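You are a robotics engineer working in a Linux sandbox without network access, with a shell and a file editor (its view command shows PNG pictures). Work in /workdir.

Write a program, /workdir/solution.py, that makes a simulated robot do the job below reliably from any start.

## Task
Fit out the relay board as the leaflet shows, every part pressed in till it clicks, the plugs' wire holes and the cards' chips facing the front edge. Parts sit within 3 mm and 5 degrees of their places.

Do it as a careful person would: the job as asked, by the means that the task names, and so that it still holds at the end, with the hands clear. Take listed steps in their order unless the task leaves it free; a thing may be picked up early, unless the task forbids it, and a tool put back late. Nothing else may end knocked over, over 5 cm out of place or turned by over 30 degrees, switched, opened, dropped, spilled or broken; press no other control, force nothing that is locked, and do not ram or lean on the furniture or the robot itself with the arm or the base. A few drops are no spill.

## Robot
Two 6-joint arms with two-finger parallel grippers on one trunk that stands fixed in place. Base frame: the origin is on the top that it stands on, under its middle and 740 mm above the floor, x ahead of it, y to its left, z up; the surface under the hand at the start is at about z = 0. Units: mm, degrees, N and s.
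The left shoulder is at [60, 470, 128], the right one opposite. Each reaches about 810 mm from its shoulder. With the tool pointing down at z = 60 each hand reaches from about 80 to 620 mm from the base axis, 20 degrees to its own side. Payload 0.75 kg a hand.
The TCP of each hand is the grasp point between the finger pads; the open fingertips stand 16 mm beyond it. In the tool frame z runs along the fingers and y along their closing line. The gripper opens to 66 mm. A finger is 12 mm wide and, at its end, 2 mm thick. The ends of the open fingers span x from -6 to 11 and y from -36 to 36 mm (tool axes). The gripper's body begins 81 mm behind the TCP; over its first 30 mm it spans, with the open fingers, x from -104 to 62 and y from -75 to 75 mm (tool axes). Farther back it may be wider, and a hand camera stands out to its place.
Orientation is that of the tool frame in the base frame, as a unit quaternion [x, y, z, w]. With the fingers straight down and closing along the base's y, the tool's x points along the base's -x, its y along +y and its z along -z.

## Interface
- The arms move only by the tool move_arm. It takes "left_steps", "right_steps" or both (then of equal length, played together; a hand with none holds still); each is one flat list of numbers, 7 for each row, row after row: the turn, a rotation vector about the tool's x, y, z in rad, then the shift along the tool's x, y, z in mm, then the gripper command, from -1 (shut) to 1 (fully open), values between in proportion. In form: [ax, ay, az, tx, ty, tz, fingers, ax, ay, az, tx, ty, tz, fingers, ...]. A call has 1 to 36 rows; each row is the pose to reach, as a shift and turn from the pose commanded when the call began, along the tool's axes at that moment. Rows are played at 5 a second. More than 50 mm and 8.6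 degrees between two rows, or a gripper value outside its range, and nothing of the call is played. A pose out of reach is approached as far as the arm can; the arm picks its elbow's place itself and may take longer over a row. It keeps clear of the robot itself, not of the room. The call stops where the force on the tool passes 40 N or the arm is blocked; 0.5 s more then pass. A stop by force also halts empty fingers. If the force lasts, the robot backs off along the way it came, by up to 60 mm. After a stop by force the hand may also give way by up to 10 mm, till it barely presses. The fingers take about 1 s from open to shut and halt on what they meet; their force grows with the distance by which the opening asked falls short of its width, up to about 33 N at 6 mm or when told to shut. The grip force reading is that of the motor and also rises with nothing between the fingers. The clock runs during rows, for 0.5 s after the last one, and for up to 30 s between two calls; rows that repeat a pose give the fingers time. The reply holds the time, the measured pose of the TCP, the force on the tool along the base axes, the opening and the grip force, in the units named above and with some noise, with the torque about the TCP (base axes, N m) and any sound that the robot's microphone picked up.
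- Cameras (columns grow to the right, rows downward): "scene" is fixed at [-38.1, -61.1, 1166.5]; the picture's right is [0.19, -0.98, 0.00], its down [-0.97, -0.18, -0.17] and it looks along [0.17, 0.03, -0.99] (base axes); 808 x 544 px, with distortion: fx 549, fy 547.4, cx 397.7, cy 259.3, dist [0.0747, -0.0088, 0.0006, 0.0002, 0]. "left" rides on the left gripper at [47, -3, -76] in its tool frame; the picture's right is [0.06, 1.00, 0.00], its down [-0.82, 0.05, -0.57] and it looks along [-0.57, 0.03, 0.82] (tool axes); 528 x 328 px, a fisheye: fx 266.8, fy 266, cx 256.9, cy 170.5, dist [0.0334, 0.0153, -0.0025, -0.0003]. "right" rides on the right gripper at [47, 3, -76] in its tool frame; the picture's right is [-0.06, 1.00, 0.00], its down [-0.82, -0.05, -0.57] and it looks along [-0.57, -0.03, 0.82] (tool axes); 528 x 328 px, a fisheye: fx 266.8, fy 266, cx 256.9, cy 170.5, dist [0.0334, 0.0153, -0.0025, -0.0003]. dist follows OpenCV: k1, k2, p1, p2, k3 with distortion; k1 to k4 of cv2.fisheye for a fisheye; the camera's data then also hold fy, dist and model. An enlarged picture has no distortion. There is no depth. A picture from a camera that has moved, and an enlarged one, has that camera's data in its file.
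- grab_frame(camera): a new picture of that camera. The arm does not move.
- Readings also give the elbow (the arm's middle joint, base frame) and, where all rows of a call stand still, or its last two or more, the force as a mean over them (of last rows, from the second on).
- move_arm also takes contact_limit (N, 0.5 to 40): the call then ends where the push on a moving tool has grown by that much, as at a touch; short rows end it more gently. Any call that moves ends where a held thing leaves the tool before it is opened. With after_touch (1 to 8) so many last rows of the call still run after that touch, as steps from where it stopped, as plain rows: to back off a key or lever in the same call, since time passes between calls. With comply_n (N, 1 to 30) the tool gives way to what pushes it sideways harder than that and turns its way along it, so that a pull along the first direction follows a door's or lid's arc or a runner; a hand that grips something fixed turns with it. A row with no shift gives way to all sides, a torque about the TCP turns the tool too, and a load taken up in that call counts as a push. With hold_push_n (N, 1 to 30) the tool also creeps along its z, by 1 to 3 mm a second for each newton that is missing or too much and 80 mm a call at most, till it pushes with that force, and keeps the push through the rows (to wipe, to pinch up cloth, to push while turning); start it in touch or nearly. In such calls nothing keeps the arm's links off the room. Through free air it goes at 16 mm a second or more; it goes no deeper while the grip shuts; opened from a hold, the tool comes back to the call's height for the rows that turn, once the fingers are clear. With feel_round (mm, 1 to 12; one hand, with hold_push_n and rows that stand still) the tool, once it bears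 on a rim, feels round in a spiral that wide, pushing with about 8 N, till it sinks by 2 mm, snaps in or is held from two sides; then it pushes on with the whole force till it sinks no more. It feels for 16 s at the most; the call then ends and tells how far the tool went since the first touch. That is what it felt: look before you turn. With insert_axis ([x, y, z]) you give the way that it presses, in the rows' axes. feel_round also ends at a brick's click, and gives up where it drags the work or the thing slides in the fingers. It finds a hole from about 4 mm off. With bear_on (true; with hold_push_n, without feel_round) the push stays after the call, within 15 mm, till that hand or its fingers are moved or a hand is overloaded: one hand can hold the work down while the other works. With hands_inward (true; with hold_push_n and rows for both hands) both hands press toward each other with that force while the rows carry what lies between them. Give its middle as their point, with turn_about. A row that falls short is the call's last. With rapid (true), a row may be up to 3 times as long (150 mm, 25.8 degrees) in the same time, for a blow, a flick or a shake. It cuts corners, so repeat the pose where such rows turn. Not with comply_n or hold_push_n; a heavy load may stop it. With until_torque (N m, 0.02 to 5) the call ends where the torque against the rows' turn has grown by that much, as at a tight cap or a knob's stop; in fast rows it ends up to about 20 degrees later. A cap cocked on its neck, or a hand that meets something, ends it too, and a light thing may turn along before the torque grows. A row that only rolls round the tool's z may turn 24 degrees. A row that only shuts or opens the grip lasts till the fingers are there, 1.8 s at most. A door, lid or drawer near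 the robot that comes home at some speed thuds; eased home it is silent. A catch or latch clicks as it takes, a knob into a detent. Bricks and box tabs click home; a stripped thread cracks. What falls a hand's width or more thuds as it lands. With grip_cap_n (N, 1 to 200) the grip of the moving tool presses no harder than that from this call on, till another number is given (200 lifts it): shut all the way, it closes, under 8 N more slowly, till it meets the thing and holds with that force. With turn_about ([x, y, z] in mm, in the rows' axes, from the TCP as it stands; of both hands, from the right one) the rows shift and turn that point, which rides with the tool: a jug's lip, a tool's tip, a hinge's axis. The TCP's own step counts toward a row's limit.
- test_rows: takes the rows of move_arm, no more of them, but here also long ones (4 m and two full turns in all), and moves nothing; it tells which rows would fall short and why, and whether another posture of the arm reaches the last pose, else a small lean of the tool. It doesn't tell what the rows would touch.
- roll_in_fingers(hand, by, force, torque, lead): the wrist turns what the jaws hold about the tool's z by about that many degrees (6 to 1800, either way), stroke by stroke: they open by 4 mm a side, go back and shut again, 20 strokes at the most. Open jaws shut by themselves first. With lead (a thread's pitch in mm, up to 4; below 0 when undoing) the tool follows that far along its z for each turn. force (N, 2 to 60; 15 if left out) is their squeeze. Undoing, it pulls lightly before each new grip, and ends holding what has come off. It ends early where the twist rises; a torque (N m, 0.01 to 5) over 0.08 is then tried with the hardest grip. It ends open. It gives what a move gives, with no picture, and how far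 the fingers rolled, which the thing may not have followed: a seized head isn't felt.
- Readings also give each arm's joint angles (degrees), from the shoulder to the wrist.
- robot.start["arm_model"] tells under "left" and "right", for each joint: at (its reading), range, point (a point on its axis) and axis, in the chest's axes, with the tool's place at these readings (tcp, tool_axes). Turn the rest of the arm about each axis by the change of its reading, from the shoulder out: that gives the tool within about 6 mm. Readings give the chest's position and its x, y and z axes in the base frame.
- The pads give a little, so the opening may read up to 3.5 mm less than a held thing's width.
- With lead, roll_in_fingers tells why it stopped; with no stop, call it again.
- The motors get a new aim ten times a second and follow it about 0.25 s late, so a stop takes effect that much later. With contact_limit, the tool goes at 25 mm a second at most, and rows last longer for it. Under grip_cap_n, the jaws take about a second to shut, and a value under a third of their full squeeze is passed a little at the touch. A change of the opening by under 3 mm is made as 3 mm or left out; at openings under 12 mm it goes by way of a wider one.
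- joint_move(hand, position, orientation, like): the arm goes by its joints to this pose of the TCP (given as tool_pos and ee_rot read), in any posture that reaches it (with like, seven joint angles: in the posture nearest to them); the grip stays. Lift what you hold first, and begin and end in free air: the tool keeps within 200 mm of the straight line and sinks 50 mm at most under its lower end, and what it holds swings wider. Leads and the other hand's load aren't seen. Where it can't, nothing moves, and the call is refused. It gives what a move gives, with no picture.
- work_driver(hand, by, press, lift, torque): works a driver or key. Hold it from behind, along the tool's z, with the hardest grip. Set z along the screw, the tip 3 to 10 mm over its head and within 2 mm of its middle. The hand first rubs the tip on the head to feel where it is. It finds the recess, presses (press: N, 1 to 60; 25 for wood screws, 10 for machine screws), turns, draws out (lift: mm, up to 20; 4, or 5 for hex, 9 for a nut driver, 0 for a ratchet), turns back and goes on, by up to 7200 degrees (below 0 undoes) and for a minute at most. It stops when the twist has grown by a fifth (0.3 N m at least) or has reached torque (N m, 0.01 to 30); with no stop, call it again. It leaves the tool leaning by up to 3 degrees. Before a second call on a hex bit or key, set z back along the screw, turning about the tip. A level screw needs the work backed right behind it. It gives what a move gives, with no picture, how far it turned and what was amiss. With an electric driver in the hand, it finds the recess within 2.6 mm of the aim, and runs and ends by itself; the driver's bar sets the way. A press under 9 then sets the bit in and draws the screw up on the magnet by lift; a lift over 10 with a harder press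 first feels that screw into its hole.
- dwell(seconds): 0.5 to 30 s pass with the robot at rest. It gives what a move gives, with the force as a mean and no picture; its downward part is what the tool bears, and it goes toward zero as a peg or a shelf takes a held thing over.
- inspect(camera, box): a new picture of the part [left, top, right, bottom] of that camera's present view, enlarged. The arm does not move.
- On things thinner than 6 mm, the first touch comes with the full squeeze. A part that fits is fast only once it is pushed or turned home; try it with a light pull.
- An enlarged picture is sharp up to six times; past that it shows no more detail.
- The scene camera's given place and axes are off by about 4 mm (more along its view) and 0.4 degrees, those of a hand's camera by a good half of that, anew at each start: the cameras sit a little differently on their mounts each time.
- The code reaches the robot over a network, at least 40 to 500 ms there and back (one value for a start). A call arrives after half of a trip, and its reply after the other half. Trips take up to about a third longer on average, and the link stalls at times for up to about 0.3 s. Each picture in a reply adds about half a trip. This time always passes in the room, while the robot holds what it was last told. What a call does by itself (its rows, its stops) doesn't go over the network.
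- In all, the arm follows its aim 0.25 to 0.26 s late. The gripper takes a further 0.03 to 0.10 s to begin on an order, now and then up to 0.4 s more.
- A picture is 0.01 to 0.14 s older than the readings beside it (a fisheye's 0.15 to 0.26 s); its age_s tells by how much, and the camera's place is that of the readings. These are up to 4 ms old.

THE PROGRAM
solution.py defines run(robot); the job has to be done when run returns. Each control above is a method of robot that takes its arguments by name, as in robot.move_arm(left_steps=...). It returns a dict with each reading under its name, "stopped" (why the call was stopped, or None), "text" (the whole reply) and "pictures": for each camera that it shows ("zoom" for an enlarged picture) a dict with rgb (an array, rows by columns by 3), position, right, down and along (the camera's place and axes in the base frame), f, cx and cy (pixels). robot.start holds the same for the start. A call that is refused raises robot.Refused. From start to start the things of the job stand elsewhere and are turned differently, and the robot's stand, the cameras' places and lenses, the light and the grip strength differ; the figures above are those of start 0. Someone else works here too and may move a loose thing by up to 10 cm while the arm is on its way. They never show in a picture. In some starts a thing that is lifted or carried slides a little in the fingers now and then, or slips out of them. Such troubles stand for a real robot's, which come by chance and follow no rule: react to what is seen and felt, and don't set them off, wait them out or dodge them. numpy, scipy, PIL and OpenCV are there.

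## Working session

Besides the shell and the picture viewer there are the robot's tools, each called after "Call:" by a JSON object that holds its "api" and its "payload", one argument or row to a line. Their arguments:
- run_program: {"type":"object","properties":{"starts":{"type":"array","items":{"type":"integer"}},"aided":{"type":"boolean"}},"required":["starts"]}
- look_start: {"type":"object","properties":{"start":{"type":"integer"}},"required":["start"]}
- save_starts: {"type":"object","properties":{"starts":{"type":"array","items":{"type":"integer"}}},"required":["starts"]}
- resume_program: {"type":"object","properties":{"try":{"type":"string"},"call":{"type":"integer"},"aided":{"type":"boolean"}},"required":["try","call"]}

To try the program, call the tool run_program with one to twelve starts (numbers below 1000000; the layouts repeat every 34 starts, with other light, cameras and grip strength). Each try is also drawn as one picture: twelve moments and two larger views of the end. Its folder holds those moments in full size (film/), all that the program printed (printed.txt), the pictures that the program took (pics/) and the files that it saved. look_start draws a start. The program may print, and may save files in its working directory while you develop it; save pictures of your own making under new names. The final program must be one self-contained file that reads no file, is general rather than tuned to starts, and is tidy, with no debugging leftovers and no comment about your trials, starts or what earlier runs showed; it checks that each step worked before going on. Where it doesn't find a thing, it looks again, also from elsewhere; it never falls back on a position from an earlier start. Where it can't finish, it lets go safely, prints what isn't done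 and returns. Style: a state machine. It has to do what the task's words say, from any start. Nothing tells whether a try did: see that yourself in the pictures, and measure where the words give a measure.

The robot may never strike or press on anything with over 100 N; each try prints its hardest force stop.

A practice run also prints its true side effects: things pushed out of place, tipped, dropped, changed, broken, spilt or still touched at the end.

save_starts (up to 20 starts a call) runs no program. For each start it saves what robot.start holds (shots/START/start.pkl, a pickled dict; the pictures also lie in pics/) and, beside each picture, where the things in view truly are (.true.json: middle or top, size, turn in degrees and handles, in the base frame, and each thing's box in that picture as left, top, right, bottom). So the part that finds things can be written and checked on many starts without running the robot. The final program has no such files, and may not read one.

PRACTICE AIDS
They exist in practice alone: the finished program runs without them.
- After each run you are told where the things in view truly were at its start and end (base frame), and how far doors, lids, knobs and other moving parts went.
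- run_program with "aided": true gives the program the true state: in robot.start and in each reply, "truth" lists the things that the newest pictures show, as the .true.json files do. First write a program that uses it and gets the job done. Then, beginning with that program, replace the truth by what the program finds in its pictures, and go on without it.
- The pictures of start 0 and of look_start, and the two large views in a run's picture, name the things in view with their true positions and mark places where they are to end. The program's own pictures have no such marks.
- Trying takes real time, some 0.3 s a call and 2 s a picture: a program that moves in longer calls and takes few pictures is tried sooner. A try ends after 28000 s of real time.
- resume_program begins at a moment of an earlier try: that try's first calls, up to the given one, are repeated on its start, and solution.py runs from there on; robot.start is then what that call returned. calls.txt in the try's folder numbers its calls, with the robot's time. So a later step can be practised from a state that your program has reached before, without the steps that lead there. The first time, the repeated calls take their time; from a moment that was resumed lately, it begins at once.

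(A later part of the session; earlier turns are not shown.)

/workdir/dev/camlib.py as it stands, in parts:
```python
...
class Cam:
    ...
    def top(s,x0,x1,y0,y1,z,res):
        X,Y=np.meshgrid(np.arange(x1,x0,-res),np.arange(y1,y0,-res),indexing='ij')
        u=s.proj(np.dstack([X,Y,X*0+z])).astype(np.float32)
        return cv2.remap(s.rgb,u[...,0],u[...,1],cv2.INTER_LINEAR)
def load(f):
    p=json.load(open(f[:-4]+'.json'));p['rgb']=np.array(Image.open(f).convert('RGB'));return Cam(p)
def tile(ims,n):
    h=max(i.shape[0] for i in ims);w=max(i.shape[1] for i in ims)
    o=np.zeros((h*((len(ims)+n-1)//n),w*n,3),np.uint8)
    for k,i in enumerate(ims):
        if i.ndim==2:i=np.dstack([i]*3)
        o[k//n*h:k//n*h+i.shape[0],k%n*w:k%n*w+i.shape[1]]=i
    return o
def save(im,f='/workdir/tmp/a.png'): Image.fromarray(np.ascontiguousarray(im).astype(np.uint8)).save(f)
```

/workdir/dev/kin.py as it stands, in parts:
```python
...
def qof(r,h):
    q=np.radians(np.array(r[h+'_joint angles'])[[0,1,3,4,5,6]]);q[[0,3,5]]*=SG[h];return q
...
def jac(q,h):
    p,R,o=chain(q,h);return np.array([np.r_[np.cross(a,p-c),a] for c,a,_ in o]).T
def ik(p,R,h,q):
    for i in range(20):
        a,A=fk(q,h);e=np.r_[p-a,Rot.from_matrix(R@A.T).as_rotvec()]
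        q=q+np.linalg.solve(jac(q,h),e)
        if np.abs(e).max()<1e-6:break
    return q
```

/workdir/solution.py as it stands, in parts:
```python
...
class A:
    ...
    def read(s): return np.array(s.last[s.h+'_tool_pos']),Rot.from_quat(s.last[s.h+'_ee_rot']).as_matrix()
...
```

View /workdir/tmp/a.png

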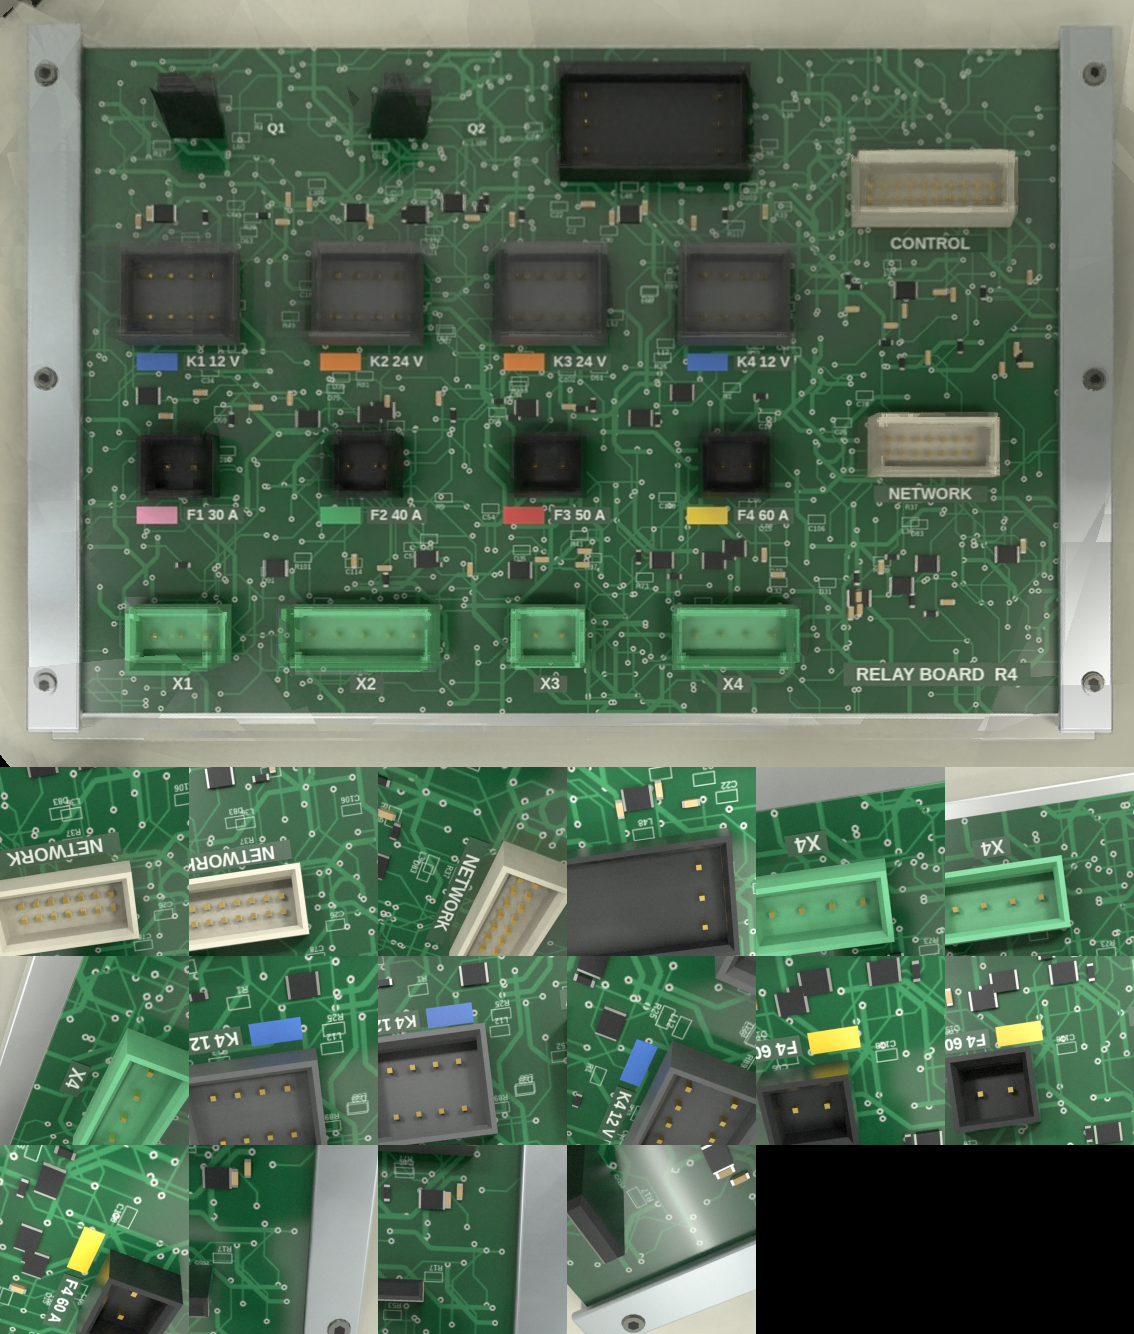

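```bash
cd /workdir; cat > dev/t9.py <<'E'
import sys;sys.path.insert(0,'dev')
from camlib import *;from kin import *
np.set_printoptions(suppress=True,linewidth=200,precision=3)
for s in (0,8):
  L=pickle.load(open(f'runs/007_start{s}/log.pkl','rb'))
  for h in ('left','right'):
    E=[];T=[];G=[];g=0
    for e in L:
        if e['h']!=h:continue
        if e['kind']=='jm':g+=1;continue
        if g==0:continue
        r=e['r'];q=ik(np.array(r[h+'_tool_pos']),Rot.from_quat(r[h+'_ee_rot']).as_matrix(),h,qof(r,h));qc=ik(e['p'],e['R'],h,q)
        J=jac(q,h).copy();J[:3]/=1000
        E.append(qc-q);T.append(-J.T@np.r_[r[h+'_contact_force'],r[h+'_moment']]);G.append(g)
    E=np.array(E);T=np.array(T);G=np.array(G);out=[]
    for j in range(6):
        A=np.c_[E[:,j],np.eye(4)[G][:,1:]];x=np.linalg.lstsq(A,T[:,j],rcond=None)[0]
        out.append((round(x[0],1),np.degrees(-x[1:]/x[0]).round(2).tolist(),round((A@x-T[:,j]).std(),2)))
    print(s,h,*[f'{a} {b} {c} |' for a,b,c in out])
p=L[0]['r'];print(p['text'])
st=pickle.load(open('shots/3/start.pkl','rb'));print({k:v for k,v in st['pictures']['left'].items() if k!='rgb'})
ims=[]
for s in (0,1,2,3,4,5,8,9,10,12,14,15):
    st=pickle.load(open(f'shots/{s}/start.pkl','rb'));c=Cam(st['pictures']['scene'])
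    im=c.top(-150,750,-850,850,0,3).copy()
    for t in json.load(open(f'shots/{s}/pics/000_scene.true.json'))['things']:
        cv2.circle(im,(int((850-t['centre'][1])/3),int((750-t['centre'][0])/3)),8,(255,0,255),1)
    ims.append(im)
save(tile(ims,3))
E
python dev/t9.py
```

```text
0 left 33.9 [-0.12, 0.01, -0.0] 0.23 | 56.0 [-0.99, -0.42, -0.77] 0.71 | 204.9 [-0.33, -0.41, -0.4] 1.16 | 9.7 [-0.18, 0.04, 0.06] 0.12 | 60.0 [-0.14, 0.11, -0.31] 0.99 | 2.8 [-0.05, -0.42, -0.13] 0.03 |
0 right 26.3 [0.01, -0.09, -0.0] 0.22 | 60.1 [-0.72, -0.66, -0.63] 0.61 | 184.6 [-0.39, -0.37, -0.52] 1.12 | 10.7 [0.02, -0.08, -0.04] 0.1 | 48.2 [0.16, -0.02, -0.11] 0.97 | 4.9 [0.17, -0.1, -0.03] 0.02 |
8 left 24.9 [0.15, 0.16, 0.01] 0.21 | 83.1 [-0.98, -0.57, -0.54] 0.74 | 178.1 [-0.64, -0.27, -0.35] 1.32 | 17.9 [0.05, 0.03, 0.02] 0.11 | 94.9 [-0.35, 0.05, 0.25] 0.9 | 2.7 [-0.03, -0.17, 0.07] 0.03 |
8 right 36.8 [0.0, 0.04, -0.0] 0.23 | 91.5 [-1.02, -0.42, -0.6] 0.86 | 192.5 [-0.6, -0.34, -0.27] 1.01 | 22.4 [-0.04, -0.05, -0.08] 0.13 | 29.8 [-1.1, 0.62, 0.83] 0.84 | 3.0 [0.08, 0.07, -0.03] 0.03 |
clock: 2.5
left_tool_pos: [246.9, 637.8, 294.0]
left_ee_rot: [0.0, 1.0, -0.009, -0.003]
left_contact_force: [-4.3, -4.5, -4.8]
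left_moment: [-0.1, 0.24, 0.05]
left_width: 66.1
left_grip_force: 0.0
left_joint angles: [-42.4, -18.6, 0.0, 96.5, 0.6, 102.9, -42.3]
left_elbow: [31.1, 444.0, 430.8]
right_tool_pos: [395.1, -469.8, 203.0]
right_ee_rot: [0.0, 1.0, -0.001, -0.008]
right_contact_force: [1.1, 1.4, 0.7]
right_moment: [0.03, 0.17, 0.02]
right_width: 66.1
right_grip_force: 0.1
right_joint angles: [0.1, -3.7, 0.0, 99.2, -0.1, 85.4, 0.1]
right_elbow: [100.0, -470.1, 431.0]
left joints allow a turn about the tool's z of: [130.0, -210.0]
chest position: [-0.1, -0.1, 128.1]
chest axes: [[1.0, 0.0, 0.0], [0.0, 1.0, 0.0], [0.0, 0.0, 1.0]]
{'position': array([295.4,  78.5, 303. ]), 'right': array([-0.054,  0.998,  0.015]), 'down': array([0.822, 0.036, 0.569]), 'along': array([ 0.567,  0.043, -0.823]), 'f': 266.8, 'cx': 256.9, 'cy': 170.5, 'fy': 266.0, 'dist': array([ 0.033,  0.015, -0.003, -0.   ]), 'model': 'fisheye', 'age_s': 0.242}
```

View /workdir/tmp/a.png

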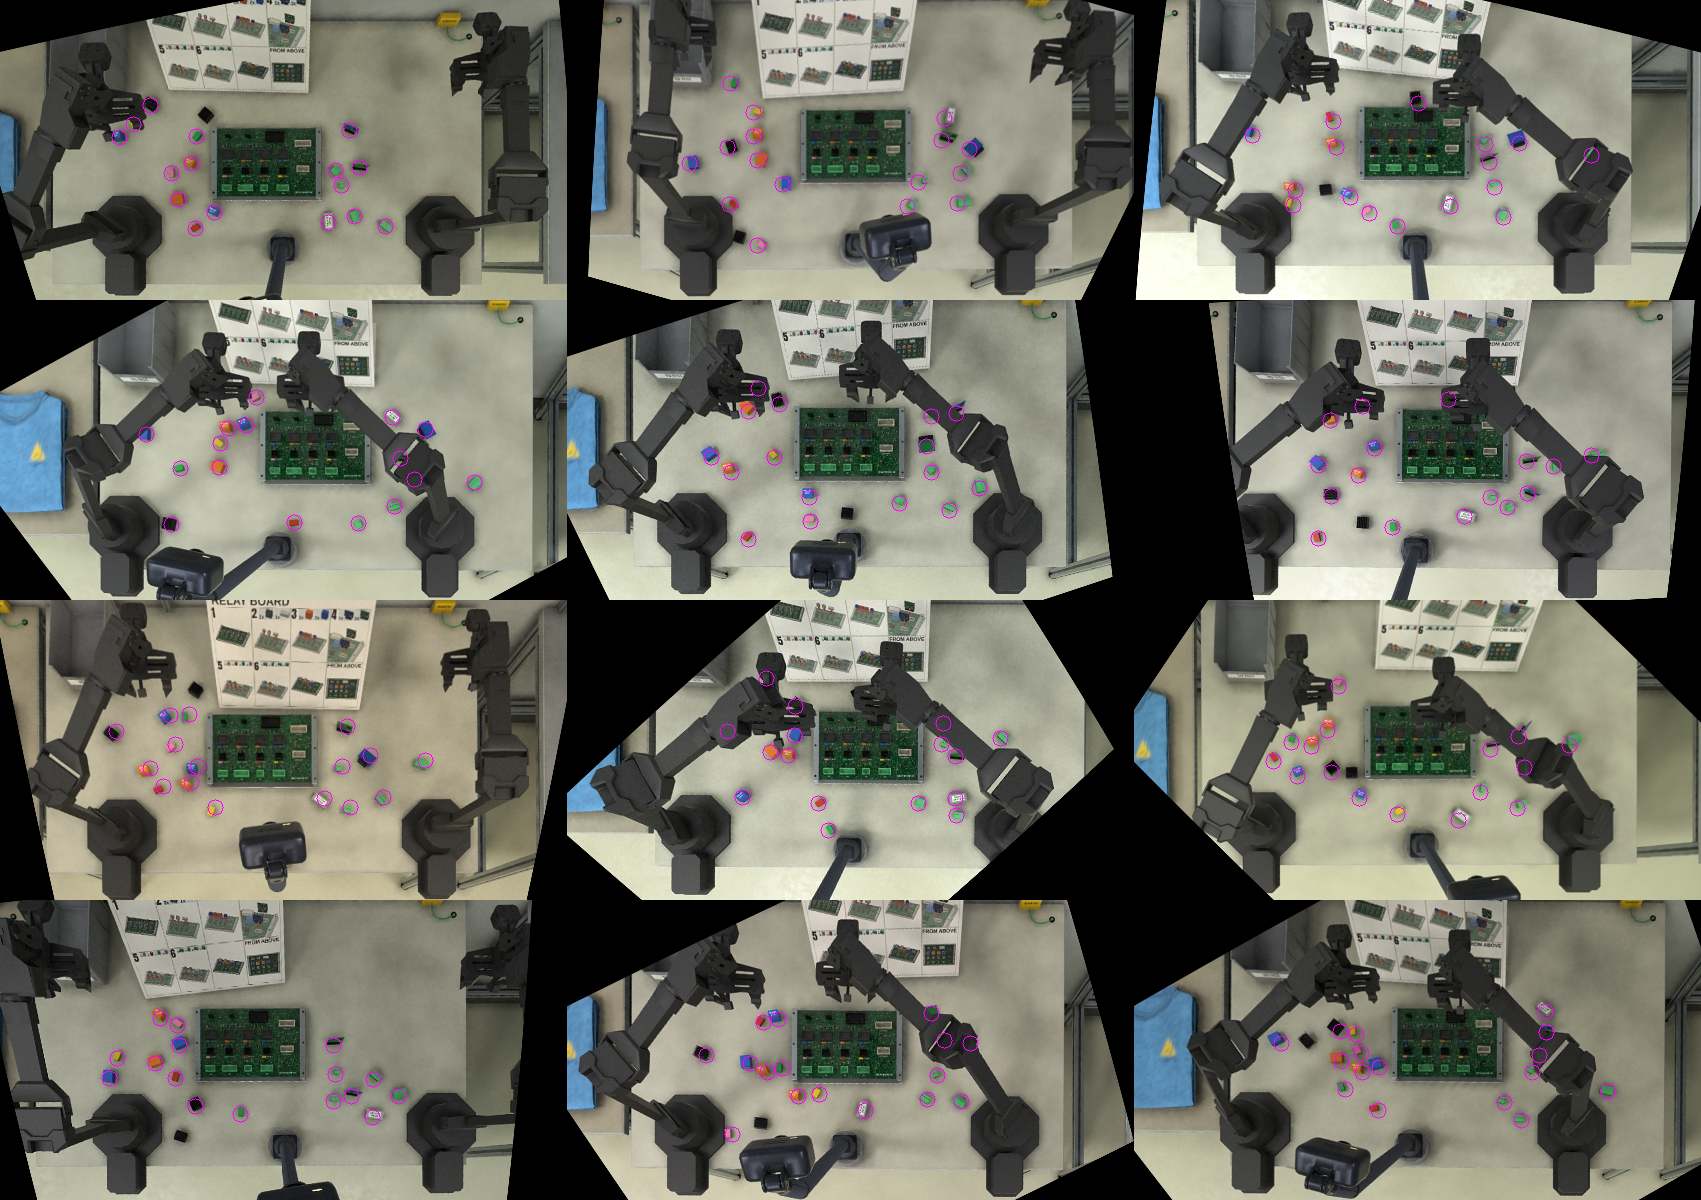

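```bash
mkdir -p /workdir/src; cd /workdir/src; cat > a_geometry.py <<'E'
"""Fits out the relay board: heat sinks, converter, relays, cards, fuses and plugs.

Lengths are in mm and angles in degrees; a pose is a 4x4 matrix in the base frame.
"""
import itertools
import math
from dataclasses import dataclass, field

import cv2
import numpy as np
from scipy.spatial.transform import Rotation

cv2.setNumThreads(1)


# ---------------------------------------------------------------- geometry

def shift(x=0.0, y=0.0, z=0.0):
    return np.array([[1.0, 0, 0, x], [0, 1, 0, y], [0, 0, 1, z], [0, 0, 0, 1]])


def turn_x(angle):
    c, s = math.cos(math.radians(angle)), math.sin(math.radians(angle))
    return np.array([[1, 0, 0, 0], [0, c, -s, 0], [0, s, c, 0], [0, 0, 0, 1]])


def turn_y(angle):
    c, s = math.cos(math.radians(angle)), math.sin(math.radians(angle))
    return np.array([[c, 0, s, 0], [0, 1, 0, 0], [-s, 0, c, 0], [0, 0, 0, 1]])


def turn_z(angle):
    c, s = math.cos(math.radians(angle)), math.sin(math.radians(angle))
    return np.array([[c, -s, 0, 0], [s, c, 0, 0], [0, 0, 1, 0], [0, 0, 0, 1]])


def pose_of(position, rotation):
    pose = np.eye(4)
    pose[:3, :3], pose[:3, 3] = rotation, position
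    return pose


def nudge(step):
    """The pose for six numbers: a shift and a rotation vector."""
    return pose_of(step[:3], cv2.Rodrigues(np.radians(np.asarray(step[3:6], float)))[0])


def step_of(pose):
    return np.r_[pose[:3, 3], Rotation.from_matrix(pose[:3, :3]).as_rotvec(degrees=True)]


def inverse(pose):
    back = pose[:3, :3].T
    return pose_of(-back @ pose[:3, 3], back)


def carry(pose, points):
    return np.asarray(points, float) @ pose[:3, :3].T + pose[:3, 3]


def heading(vector):
    return math.degrees(math.atan2(vector[1], vector[0]))


def gap(a, b):
    """The level distance between two poses."""
    return math.hypot(a[0, 3] - b[0, 3], a[1, 3] - b[1, 3])


def box(xs, ys, zs):
    """The corners of a box; a single number stands for that size about zero."""
    spans = [(-s / 2, s / 2) if np.isscalar(s) else s for s in (xs, ys, zs)]
    return np.array(list(itertools.product(*spans)), float)


def robust_fit(residuals, spread, noise, start=None, rounds=4):
    """Least squares that discounts outliers; spread is how far from zero each unknown may lie."""
    spread = np.asarray(spread, float)
    x = np.zeros(len(spread)) if start is None else np.array(start, float)
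    for _ in range(rounds):
        r = residuals(x)
        slopes = np.stack([residuals(x + d) - r for d in np.eye(len(x)) * 0.01], 1) / 0.01
        weighted = slopes.T / (noise ** 2 + r ** 2)
        x -= np.linalg.solve(weighted @ slopes + np.diag(spread ** -2), weighted @ r + x / spread ** 2)
    return x


DOWN = turn_y(180)
E
cat > b_pictures.py <<'E'
# ---------------------------------------------------------------- pictures

def tint(rgb):
    """Colour features in which shading counts for little: three of hue, one of brightness."""
    logs = np.log(np.asarray(rgb, np.float32) + 12)
    level = logs.mean(-1, keepdims=True)
    return np.concatenate([logs - level, 0.35 * level], -1)


def given_pose(picture):
    u, _, v = np.linalg.svd(np.array([picture["right"], picture["down"], picture["along"]], float).T)
    return pose_of(picture["position"], u @ v)


@dataclass
class Solid:
    """A convex body of one colour."""
    corners: np.ndarray
    colour: tuple


@dataclass
class Edges:
    """Points of a model, the pixels where they were found and the directions that count."""
    points: np.ndarray
    pixels: np.ndarray
    normals: np.ndarray
    sought: int

    def misses(self, view, pose):
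        return ((view.project(carry(pose, self.points)) - self.pixels) * self.normals).sum(1)


class View:
    """A picture and the pose of its camera."""

    def __init__(self, picture, pose, blinds=()):
        self.rgb = np.ascontiguousarray(picture["rgb"], np.uint8)
        self.pose = pose
        self.focal = np.array([picture["f"], picture.get("fy", picture["f"])], float)
        self.centre = np.array([picture["cx"], picture["cy"]], float)
        self.bend = picture.get("dist")
        self.fisheye = picture.get("model") == "fisheye"
        self.blind = np.zeros(self.rgb.shape[:2], np.uint8)
        for corners in blinds:
            self.paint(self.blind, corners, 1)

    def project(self, points):
        local = (points - self.pose[:3, 3]) @ self.pose[:3, :3]
        flat = local[..., :2] / np.maximum(local[..., 2:], 1.0)
        if self.bend is not None:
            radius = np.linalg.norm(flat, axis=-1, keepdims=True) + 1e-9
            r = np.arctan(radius) if self.fisheye else radius
            scale = 1 + self.bend[0] * r ** 2 + self.bend[1] * r ** 4
            if self.fisheye:
                scale += self.bend[2] * r ** 6 + self.bend[3] * r ** 8
            flat = flat * r / radius * np.maximum(scale, 0.9)
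        return flat * self.focal + self.centre

    def on_level(self, pixels, z):
        """Where the rays of an undistorted picture meet the height z."""
        flat = (np.asarray(pixels, float) - self.centre) / self.focal
        rays = np.concatenate([flat, np.ones_like(flat[..., :1])], -1) @ self.pose[:3, :3].T
        return self.pose[:3, 3] + rays * (z - self.pose[2, 3]) / np.minimum(rays[..., 2:], -0.05)

    def paint(self, canvas, corners, value):
        outline = cv2.convexHull(np.clip(self.project(corners) * 8, -3e4, 3e4).astype(np.int32))
        cv2.fillConvexPoly(canvas, outline, value, shift=3)

    def shows(self, points, border=4):
        """Which of the points lie in the picture and clear of the hand."""
        u, v = np.moveaxis(np.rint(self.project(points)).astype(int), -1, 0)
        height, width = self.blind.shape
        inside = (u >= border) & (u < width - border) & (v >= border) & (v < height - border)
        return inside & (self.blind[v.clip(0, height - 1), u.clip(0, width - 1)] == 0)

    def resample(self, points):
        pixels = self.project(points).astype(np.float32)
        return cv2.remap(self.rgb, pixels, None, cv2.INTER_LINEAR, borderMode=cv2.BORDER_REPLICATE)

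    def owners(self, solids, pose):
        """For each pixel the index of the solid in front, or -1."""
        canvas = np.full(self.blind.shape, -1, np.int16)
        eye = carry(inverse(pose), self.pose[:3, 3])
        away = [np.linalg.norm(eye - eye.clip(s.corners.min(0), s.corners.max(0))) for s in solids]
        for index in np.argsort(away)[::-1]:
            self.paint(canvas, carry(pose, solids[index].corners), int(index))
        return canvas

    def outline(self, solids, pose, spacing):
        """Points along the visible outlines of solids, with outward normals and colours."""
        points, normals, indices = [], [], []
        for index, solid in enumerate(solids):
            pixels = self.project(carry(pose, solid.corners))
            ring = cv2.convexHull(pixels.astype(np.float32), returnPoints=False).ravel()
            for a, b in zip(ring, np.roll(ring, -1)):
                along = pixels[b] - pixels[a]
                count = min(int(np.linalg.norm(along) / spacing), 60)
                if count:
                    share = (np.arange(count)[:, None] + 1) / (count + 1)
                    points += list(solid.corners[a] + share * (solid.corners[b] - solid.corners[a]))
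                    normals += [np.array([along[1], -along[0]]) / np.linalg.norm(along)] * count
                    indices += [index] * count
        points, normals, indices = np.reshape(points, (-1, 3)), np.reshape(normals, (-1, 2)), np.array(indices, int)
        seen = self.shows(carry(pose, points), 6)
        points, normals, indices = points[seen], normals[seen], indices[seen]
        pixels, owners = self.project(carry(pose, points)), self.owners(solids, pose)
        inner, outer = (owners[tuple(np.rint(pixels + k * normals).astype(int).T[::-1])] for k in (-2, 3))
        colours = np.array([solid.colour for solid in solids] + [(-1, -1, -1)])
        clear = (inner == indices) & (colours[outer] != colours[indices]).any(1)
        return points[clear], normals[clear], colours[indices[clear]]

    def find_edges(self, solids, pose, reach, spacing=7):
        """Looks across each outline, up to reach pixels off, for where the solid's colour ends."""
        points, normals, colours = self.outline(solids, pose, spacing)
        if not len(points):
            return Edges(points, normals, normals, 1)
        pixels = self.project(carry(pose, points))
        offsets = np.arange(-reach - 3, reach + 4)
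        lines = pixels[:, None] + offsets[:, None] * normals[:, None]
        sideways = (normals[:, ::-1] * [1, -1])[:, None]
        profile = np.mean([cv2.remap(self.rgb, (lines + k * sideways).astype(np.float32), None, cv2.INTER_LINEAR,
                                     borderMode=cv2.BORDER_REPLICATE) for k in (-2, -1, 0, 1, 2)], 0)
        unlike = np.linalg.norm(tint(profile) - tint(colours)[:, None], axis=2)
        rise = (unlike[:, 4:] - unlike[:, :-4])[:, 1:-1] / (1 + (unlike[:, 1:-5] / 0.45) ** 2)
        best = (rise * (1 - 0.3 * (offsets[3:-3] / reach) ** 2)).argmax(1)
        rows = np.arange(len(best))
        near = best[:, None] + np.arange(6)
        change = (np.diff(profile, axis=1)[rows[:, None], near] ** 2).sum(2) + 1e-6
        found = (change * (offsets[near] + 0.5)).sum(1) / change.sum(1)
        good = rise[rows, best] > 0.04
        return Edges(points[good], (pixels + found[:, None] * normals)[good], normals[good], len(points))


def fit_outline(views, solids, pose, spread, reaches, move=None):
    """Moves a model till its outline lies on the pictures' edges; gives the pose and the share that fits.

    The six unknowns are a shift and a turn in the model's own axes, unless move says otherwise."""
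    move = move or (lambda x: pose @ nudge(x))
    x = np.zeros(len(spread))
    for reach in reaches:
        found = [view.find_edges(solids, move(x), reach) for view in views]

        def misses(x):
            moved = move(x)
            return np.concatenate([edges.misses(view, moved) for view, edges in zip(views, found)])

        x = robust_fit(misses, spread, 0.2 * reach, x, 3)
    return move(x), (np.abs(misses(x)) < 1.5).sum() / sum(edges.sought for edges in found)


def level_grid(xs, ys, z, cell):
    """Points of a level plane, x along the rows and y along the columns."""
    x, y = np.meshgrid(np.arange(*xs, cell), np.arange(*ys, cell), indexing="ij")
    return np.dstack([x, y, np.full(x.shape, z)]).astype(np.float32)
E
cat > c_board.py <<'E'
# ---------------------------------------------------------------- the board
# Its frame lies in the middle of its top face, x toward the rear edge and y to the left.

BOARD_TOP = 24.0
BOARD_SIZE = (212.0, 326.0)
COLUMNS = (115.0, 60.0, 5.0, -50.0)

ORANGE, BLUE, PINK, RED = (195, 95, 35), (45, 85, 190), (215, 115, 160), (190, 45, 40)
YELLOW, GREEN, MINT = (205, 175, 35), (45, 150, 70), (75, 165, 105)
BLACK, GREY, SILVER, CREAM = (20, 20, 20), (62, 62, 64), (140, 142, 140), (190, 188, 165)
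LACQUER, TABLE = (42, 88, 52), (145, 143, 128)


@dataclass
class Socket:
    """A place on the board, what it takes, and the outer size of its housing."""
    name: str
    takes: str
    x: float
    y: float
    size: tuple
    colour: tuple

    def housing(self):
        depth, width, height = self.size
        return Solid(box(depth, width, (0, height)) + [self.x, self.y, 0], self.colour)


SOCKETS = (
    Socket("Q1", "heat sink", 76.0, 110.0, (5.0, 16.0, 22.0), BLACK),
    Socket("Q2", "heat sink", 76.0, 55.0, (5.0, 16.0, 22.0), BLACK),
    Socket("DC-DC", "converter", 75.0, -26.0, (30.8, 56.3, 8.0), BLACK),
    Socket("K2", "orange relay", 25.0, COLUMNS[1], (27.1, 33.8, 10.0), GREY),
    Socket("K3", "orange relay", 25.0, COLUMNS[2], (27.1, 33.8, 10.0), GREY),
    Socket("K1", "blue relay", 25.0, COLUMNS[0], (27.1, 33.8, 10.0), GREY),
    Socket("K4", "blue relay", 25.0, COLUMNS[3], (27.1, 33.8, 10.0), GREY),
    Socket("CONTROL", "control card", 56.0, -109.0, (17.8, 47.8, 10.0), CREAM),
    Socket("NETWORK", "network card", -19.0, -109.0, (17.8, 37.8, 10.0), CREAM),
    Socket("F1", "pink fuse", -25.0, COLUMNS[0], (18.8, 21.8, 11.0), BLACK),
    Socket("F2", "green fuse", -25.0, COLUMNS[1], (18.8, 21.8, 11.0), BLACK),
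    Socket("F3", "red fuse", -25.0, COLUMNS[2], (18.8, 21.8, 11.0), BLACK),
    Socket("F4", "yellow fuse", -25.0, COLUMNS[3], (18.8, 21.8, 11.0), BLACK),
    Socket("X1", "three-way plug", -75.0, COLUMNS[0], (17.8, 28.7, 10.0), MINT),
    Socket("X2", "five-way plug", -75.0, COLUMNS[1], (17.8, 43.9, 10.0), MINT),
    Socket("X3", "two-way plug", -75.0, COLUMNS[2], (17.8, 21.0, 10.0), MINT),
    Socket("X4", "four-way plug", -75.0, COLUMNS[3], (17.8, 36.3, 10.0), MINT),
)
MARKS = [Solid(box(5.0, 12.0, (0, 0)) + [x, y + 6.0, 0], colour)
         for x, colours in ((1.5, (BLUE, ORANGE, ORANGE, BLUE)), (-44.5, (PINK, GREEN, RED, YELLOW)))
         for y, colour in zip(COLUMNS, colours)]
LANDMARKS = [socket.housing() for socket in SOCKETS] + MARKS


def find_board(view):
    """A first guess of the board's pose from one picture, and how well it matches."""
    cell = 3.0
    grid = level_grid((0, 620), (-450, 450), BOARD_TOP + 4, cell)
    seen = tint(cv2.GaussianBlur(view.resample(grid), (0, 0), 0.8))
    seen[~view.shows(grid)] = tint(TABLE)
    plate = [Solid(box(200, 296, (0, 0)), LACQUER)]
    best = (None, -1.0)
    for yaw in range(-30, 31, 3):
        model = np.full((100, 124, 3), TABLE, np.uint8)
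        for solid in plate + LANDMARKS:
            corners = carry(turn_z(yaw), solid.corners)[:, 1::-1] / cell + [62, 50]
            cv2.fillConvexPoly(model, cv2.convexHull((corners * 8).astype(np.int32)), solid.colour, shift=3)
        scores = cv2.matchTemplate(seen, tint(cv2.GaussianBlur(model, (0, 0), 1.0)), cv2.TM_CCOEFF_NORMED)
        _, score, _, (column, row) = cv2.minMaxLoc(scores)
        if score > best[1]:
            best = (shift(*grid[row + 50, column + 62, :2], BOARD_TOP) @ turn_z(yaw), score)
    return best


def match_landmarks(view, board, reach):
    """Finds each socket and colour mark up to reach pixels from where it should be."""
    colours = np.array([solid.colour for solid in LANDMARKS] + [LACQUER], np.uint8)
    model = tint(cv2.GaussianBlur(colours[view.owners(LANDMARKS, board)], (0, 0), 1.5))
    seen = tint(cv2.copyMakeBorder(view.rgb, reach, reach, reach, reach, cv2.BORDER_REPLICATE))
    points, pixels = [], []
    for solid in LANDMARKS:
        corners = carry(board, solid.corners)
        if view.shows(corners, 9).all():
            outline = view.project(corners)
            (u0, v0), (u1, v1) = outline.min(0).astype(int) - 7, outline.max(0).astype(int) + 8
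            window = seen[v0:v1 + 2 * reach, u0:u1 + 2 * reach]
            _, score, _, at = cv2.minMaxLoc(cv2.matchTemplate(window, model[v0:v1, u0:u1], cv2.TM_CCOEFF_NORMED))
            if score > 0.5:
                points += [solid.corners.mean(0)] * 2
                pixels += [view.project(corners.mean(0)) + at - reach] * 2
    normals = np.tile(np.eye(2), (len(points) // 2, 1))
    return Edges(np.reshape(points, (-1, 3)), np.reshape(pixels, (-1, 2)), normals, len(points))


def measure_board(view, guess):
    """The edges of the landmarks in a picture of the bare board, or None where they do not fit."""
    board = guess
    for reach in (36, 14):
        found = match_landmarks(view, board, reach)
        if found.sought < 10:
            return None
        board = board @ nudge(robust_fit(lambda x: found.misses(view, board @ nudge(x)),
                                         (15, 15, 10, 3, 3, 3), reach / 8, rounds=6))
    board, share = fit_outline([view], LANDMARKS, board, (5, 5, 5, 3, 3, 3), (5, 3, 3))
    edges = view.find_edges(LANDMARKS, board, 3)
    return edges if share > 0.5 and edges.sought > 60 else None
E
cat > d_arm.py <<'E'
# ---------------------------------------------------------------- the arms

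UPPER_ARM, FOREARM, HAND_LENGTH = (59.55, 0.0, 300.0), 300.0, 199.8
JOINT_RANGE = np.array([(-150, 150), (-100, 66), (14, 172), (-125, 125), (14, 121), (-170, 170)], float)
FULL_OPENING, FINGERTIP = 66.0, 16.0
HAND_BODY = (box((-104, -35), 50, (-135, -81)), box((30, 62), 32, (-105, -72)),
             box(50, 150, (-110, -62)), box(84, 90, (-235, -105)))
ERROR_SPREAD = (1, 1, 1, 3, 3, 3) + (2, 2, 2, 0.3, 0.3, 0.3) + (1, 1, 3, 0.2, 0.2, 0.2)


def fingers(opening, margin=0.0):
    """The corners of the two fingers in the tool frame."""
    one = np.array([(side * (5.5 + 0.39 * h + margin), y, FINGERTIP - h)
                    for h in (-margin, 60) for side in (-1, 1)
                    for y in (opening / 2 - margin, opening / 2 + 1.7 + 0.42 * h + margin)])
    return [one, one * [1, -1, 1]]


class Stopped(Exception):
    """A move ended early."""


class Arm:
    """One arm. Its errors are the joints' zero errors, the camera mount's and the shoulder's."""

    def __init__(self, robot, name):
        self.robot, self.name = robot, name
        self.side = 1 if name == "left" else -1
        self.shoulder = shift(60, 470 * self.side, 128)
        self.errors = np.zeros(len(ERROR_SPREAD))
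        self.take(robot.start)
        self.command = self.read_pose
        self.mount = inverse(self.read_pose) @ given_pose(robot.start["pictures"][name])
        self.aim = self.joints.copy()
        self.drag = np.zeros(6)
        self.trim = np.zeros(6)
        self.opening = FULL_OPENING

    def take(self, reply):
        self.reply = reply
        rotation = Rotation.from_quat(reply[self.name + "_ee_rot"]).as_matrix()
        self.read_pose = pose_of(reply[self.name + "_tool_pos"], rotation)
        self.joints = self.joints_for(self.read_pose)
        self.width = float(reply[self.name + "_width"])

    def forward(self, q):
        return (self.shoulder @ turn_z(q[0]) @ turn_y(q[1]) @ shift(*UPPER_ARM) @ turn_y(q[2] - 90)
                @ shift(FOREARM) @ turn_x(q[3]) @ turn_y(q[4]) @ turn_x(q[5]) @ shift(HAND_LENGTH) @ turn_y(90))

    def joints_for(self, pose):
        x, y, z = pose[:3, 3] - HAND_LENGTH * pose[:3, 2] - self.shoulder[:3, 3]
        upper, crank = math.hypot(*UPPER_ARM), math.atan2(UPPER_ARM[0], UPPER_ARM[2])
        cosine = (x * x + y * y + z * z - upper ** 2 - FOREARM ** 2) / (2 * upper * FOREARM)
        bend = math.acos(max(-1.0, min(1.0, cosine)))
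        lean = math.atan2(math.hypot(x, y), z) - math.atan2(FOREARM * math.sin(bend), upper + FOREARM * math.cos(bend))
        waist, shoulder, elbow = np.degrees([math.atan2(y, x), lean - crank, bend + crank])
        w = turn_y(90 - shoulder - elbow) @ turn_z(-waist) @ pose @ turn_y(-90)
        wrist = math.atan2(w[1, 0], -w[2, 0]), math.acos(max(-1.0, min(1.0, w[0, 0]))), math.atan2(w[0, 1], w[0, 2])
        return np.r_[waist, shoulder, elbow, np.degrees(wrist)]

    def true_pose(self, q, errors=None):
        errors = self.errors if errors is None else errors
        return self.shoulder @ nudge(errors[12:]) @ inverse(self.shoulder) @ self.forward(q + errors[:6])

    def camera_pose(self, q, errors=None):
        errors = self.errors if errors is None else errors
        return self.true_pose(q, errors) @ self.mount @ nudge(errors[6:12])

    @property
    def pose(self):
        return self.true_pose(self.joints)

    def solve(self, pose):
        """The joint readings at which the tool truly has this pose, or None out of reach."""
        undo = self.shoulder @ inverse(self.shoulder @ nudge(self.errors[12:]))
        q = self.joints_for(undo @ pose) - self.errors[:6]
        return q if ((q > JOINT_RANGE[:, 0]) & (q < JOINT_RANGE[:, 1])).all() else None

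    def lag(self, q, drag):
        """How far each joint's command has to lead, for gravity and for friction against the way it moves."""
        load = np.linalg.norm((self.forward(q) - self.shoulder)[:2, 3]) / 500
        sag = np.array([0, -1.05 * load, -0.4, 0, 0, 0])
        friction = np.array([0.22, 0.75 * load, 0.35, 0.3, 0.3, 0.2])
        return sag + friction * drag + self.trim

    def play(self, path, opening=None, leads=None, **options):
        """Runs through joint readings, one row each."""
        self.opening = self.opening if opening is None else opening
        grip = float(np.clip(2 * self.opening / FULL_OPENING - 1, -1, 1))
        commands = []
        for index, q in enumerate(path):
            self.drag = np.clip(self.drag + (q - self.aim) / 0.15, -1, 1)
            self.aim = q
            target = self.forward(q + self.lag(q, self.drag) + (0 if leads is None else leads[index]))
            last = commands[-1] if commands else self.command
            step = step_of(inverse(last) @ target)
            count = int(max(np.linalg.norm(step[:3]) / 49, np.linalg.norm(step[3:]) / 8.5)) + 1
            commands += [last @ nudge(step * (k + 1) / count) for k in range(count)]
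        heard = ""
        for first in range(0, len(commands), 36):
            batch = commands[first:first + 36]
            steps = [step_of(inverse(self.command) @ command) for command in batch]
            rows = [float(v) for step in steps for v in (*np.radians(step[3:]), *step[:3], grip)]
            self.take(self.robot.move_arm(**{self.name + "_steps": rows}, **options))
            self.command = batch[-1]
            heard += self.reply["text"]
            if self.reply["stopped"]:
                self.command, self.aim, self.drag = self.read_pose, self.joints, np.zeros(6)
                raise Stopped(self.reply["stopped"])
        return heard

    def line(self, start, end, pace=40.0):
        """Joint readings along the straight way between two of them, or None if it leaves the arm's reach."""
        a, b = self.true_pose(start), self.true_pose(end)
        swing = np.linalg.norm(step_of(inverse(a) @ b)[3:])
        swing = max(swing, abs(end[5] - start[5] - end[0] + start[0]))
        count = int(max(np.linalg.norm(b[:3, 3] - a[:3, 3]) / pace, swing / 7.0)) + 1
        path = []
        for share in np.arange(1, count) / count:
            pose = self.true_pose(start + share * (end - start))
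            pose[:3, 3] = a[:3, 3] + share * (b[:3, 3] - a[:3, 3])
            path.append(self.solve(pose))
        if any(q is None for q in path):
            return None
        path.append(end)
        return path if np.abs(np.diff([start] + path, axis=0)).max() < 30 else None

    def look(self, middle=None, half=None):
        """A picture of the hand camera: all of it, or the square of this half size about a pixel, enlarged."""
        if middle is None:
            picture = self.robot.grab_frame(camera=self.name)["pictures"][self.name]
        else:
            half = int(min(half, 163))
            u, v = np.clip(middle, half, (527 - half, 327 - half)).astype(int)
            square = [int(u - half), int(v - half), int(u + half), int(v + half)]
            picture = self.robot.inspect(camera=self.name, box=square)["pictures"]["zoom"]
        q = self.joints_for(given_pose(picture) @ inverse(self.mount))
        tool = self.true_pose(q)
        view = View(picture, self.camera_pose(q), [carry(tool, f) for f in fingers(self.width, 2.0)])
        view.joints, view.tool = q, tool
        return view
E
cat > ../dev/build.py <<'E'
import glob,sys
def core(upto='z'):
    return '\n\n'.join(open(f).read() for f in sorted(glob.glob('/workdir/src/*.py')) if f.split('/')[-1][0]<=upto)
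if __name__=='__main__':
    t=core()
    for f in sys.argv[1:]: t+='\n\n'+open(f).read()
    open('/workdir/solution.py','w').write(t)
E
cat > ../dev/lib.py <<'E'
import sys,pickle,json,time,os,glob
sys.path.insert(0,'/workdir/dev')
import build
_t=build.core();open('/workdir/tmp/core.py','w').write(_t)
exec(compile(_t,'/workdir/tmp/core.py','exec'))
from PIL import Image
np.set_printoptions(suppress=True,linewidth=220,precision=2)
def tile(ims,n):
    h=max(i.shape[0] for i in ims);w=max(i.shape[1] for i in ims)
    o=np.zeros((h*((len(ims)+n-1)//n),w*n,3),np.uint8)
    for k,i in enumerate(ims):
        if i.ndim==2:i=np.dstack([i]*3)
        o[k//n*h:k//n*h+i.shape[0],k%n*w:k%n*w+i.shape[1]]=i
    return o
def save(im,f='/workdir/tmp/a.png'): Image.fromarray(np.ascontiguousarray(im).astype(np.uint8)).save(f)
def small(im,w): return cv2.resize(im,(w,int(w*im.shape[0]/im.shape[1])),interpolation=cv2.INTER_AREA)
def gam(im,g=.7): return (255*(im/255.)**g).astype(np.uint8)
def put(im,t,y=12,c=(255,255,0)): cv2.putText(im,str(t),(2,y),0,.4,c,1);return im
def wire(im,view,solids,pose,c=(255,0,255)):
    for s in solids:
        u=view.project(carry(pose,s.corners));cv2.polylines(im,[cv2.convexHull((u*8).astype(np.int32))],True,c,1,cv2.LINE_AA,3)
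    return im
class Fake:
    def __init__(s,start): s.start=start
def start_of(s): return pickle.load(open(f'/workdir/shots/{s}/start.pkl','rb'))
E
cd /workdir; cat > dev/u1.py <<'E'
from lib import *
out=[]
for s in range(34):
    st=start_of(s);p=st['pictures']['scene'];v=View(p,given_pose(p));t=time.time()
    B,sc=find_board(v);out.append(f'{s}:{B[0,3]:.0f},{B[1,3]:.0f},{heading(B[:,0]):.0f} {sc:.2f}')
print(' | '.join(out),time.time()-t)
for s in (0,1,8):
    st=start_of(s);A={h:Arm(Fake(st),h) for h in ('left','right')};o=[]
    for e in pickle.load(open(f'runs/006_start{s}/log.pkl','rb')):
        if e['kind']!='zoom' or e['h']=='scene':continue
        a=A[e['h']];a.take(e['r']);a.robot.inspect=lambda **k:dict(pictures=dict(zoom=e['pic']))
        v=a.look((200,100),50);B,sc=find_board(v);t=time.time();E=measure_board(v,B)
        o.append(f'{sc:.2f} '+('None' if E is None else f'{len(E.points)}/{E.sought}'))
    print(s,o,time.time()-t)
E
python dev/u1.py
```

```text
0:258,51,0 0.87 | 1:309,-12,0 0.88 | 2:318,12,0 0.83 | 3:306,-99,0 0.81 | 4:315,3,0 0.86 | 5:312,-105,0 0.79 | 6:309,0,0 0.69 | 7:255,-96,0 0.61 | 8:297,66,0 0.88 | 9:309,-57,0 0.76 | 10:321,-3,0 0.76 | 11:258,3,0 0.80 | 12:315,102,0 0.89 | 13:303,108,0 0.77 | 14:309,9,0 0.82 | 15:312,-90,0 0.82 | 16:303,-3,0 0.70 | 17:318,105,0 0.75 | 18:309,105,0 0.88 | 19:306,99,0 0.85 | 20:315,-3,0 0.68 | 21:315,-96,0 0.78 | 22:306,-99,0 0.65 | 23:303,-12,0 0.74 | 24:312,-99,0 0.73 | 25:306,48,0 0.83 | 26:255,-3,0 0.86 | 27:309,-90,0 0.86 | 28:318,3,0 0.83 | 29:288,-108,0 0.72 | 30:249,0,0 0.80 | 31:312,-102,0 0.86 | 32:309,-3,0 0.85 | 33:255,48,0 0.89 0.2131214141845703
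0 ['0.45 None', '0.59 359/405', '0.32 None', '0.33 None', '0.42 None', '0.41 331/385', '0.50 None', '0.40 None', '0.53 None', '0.53 None', '0.50 None', '0.46 278/341', '0.63 None', '0.35 None', '0.40 None', '0.47 298/371', '0.44 None', '0.58 None', '0.44 None', '0.59 281/397', '0.57 None', '0.49 None'] 0.14303183555603027
1 ['0.47 None', '0.60 None', '0.32 None', '0.39 None', '0.47 None', '0.41 None', '0.51 None', '0.44 203/243', '0.54 None', '0.55 None', '0.49 None', '0.45 None', '0.59 None', '0.33 None', '0.40 259/303', '0.52 None', '0.40 None', '0.52 None', '0.44 None', '0.56 None', '0.57 None', '0.51 None'] 0.22777557373046875
8 ['0.53 293/331', '0.62 None', '0.37 None', '0.38 None', '0.43 None', '0.44 None', '0.54 None', '0.52 None', '0.51 None', '0.60 None', '0.51 280/365', '0.48 249/304', '0.65 391/496', '0.36 None', '0.36 197/227', '0.45 258/329', '0.47 None', '0.56 None', '0.43 None', '0.66 332/481', '0.53 None', '0.52 213/293'] 0.2007908821105957
```

```bash
cd /workdir/dev; cat > u1.py <<'E'
from lib import *
os.chdir('/workdir');ims=[]
for s in (0,):
    st=start_of(s);A={h:Arm(Fake(st),h) for h in ('left','right')};o=[]
    p=st['pictures']['scene'];B,sc=find_board(View(p,given_pose(p)))
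    for e in pickle.load(open(f'runs/006_start{s}/log.pkl','rb')):
        if e['kind']!='zoom' or e['h']=='scene':continue
        a=A[e['h']];a.take(e['r']);a.robot.inspect=lambda **k:dict(pictures=dict(zoom=e['pic']))
        v=a.look((200,100),50);B2,sc=find_board(v)
        im=v.rgb.copy();wire(im,v,LANDMARKS,B2,(255,0,0));im[v.blind>0]//=2
        f=match_landmarks(v,B2,36)
        for u in f.pixels:cv2.circle(im,tuple(u.astype(int).tolist()),4,(255,255,0),-1)
        ims.append(put(small(im,400),f'{B2[:2,3]} {heading(B2[:,0]):.0f} {a.width}'))
save(tile(ims[0:22:3],4))
E
python u1.py
```

```text
(no output)
```

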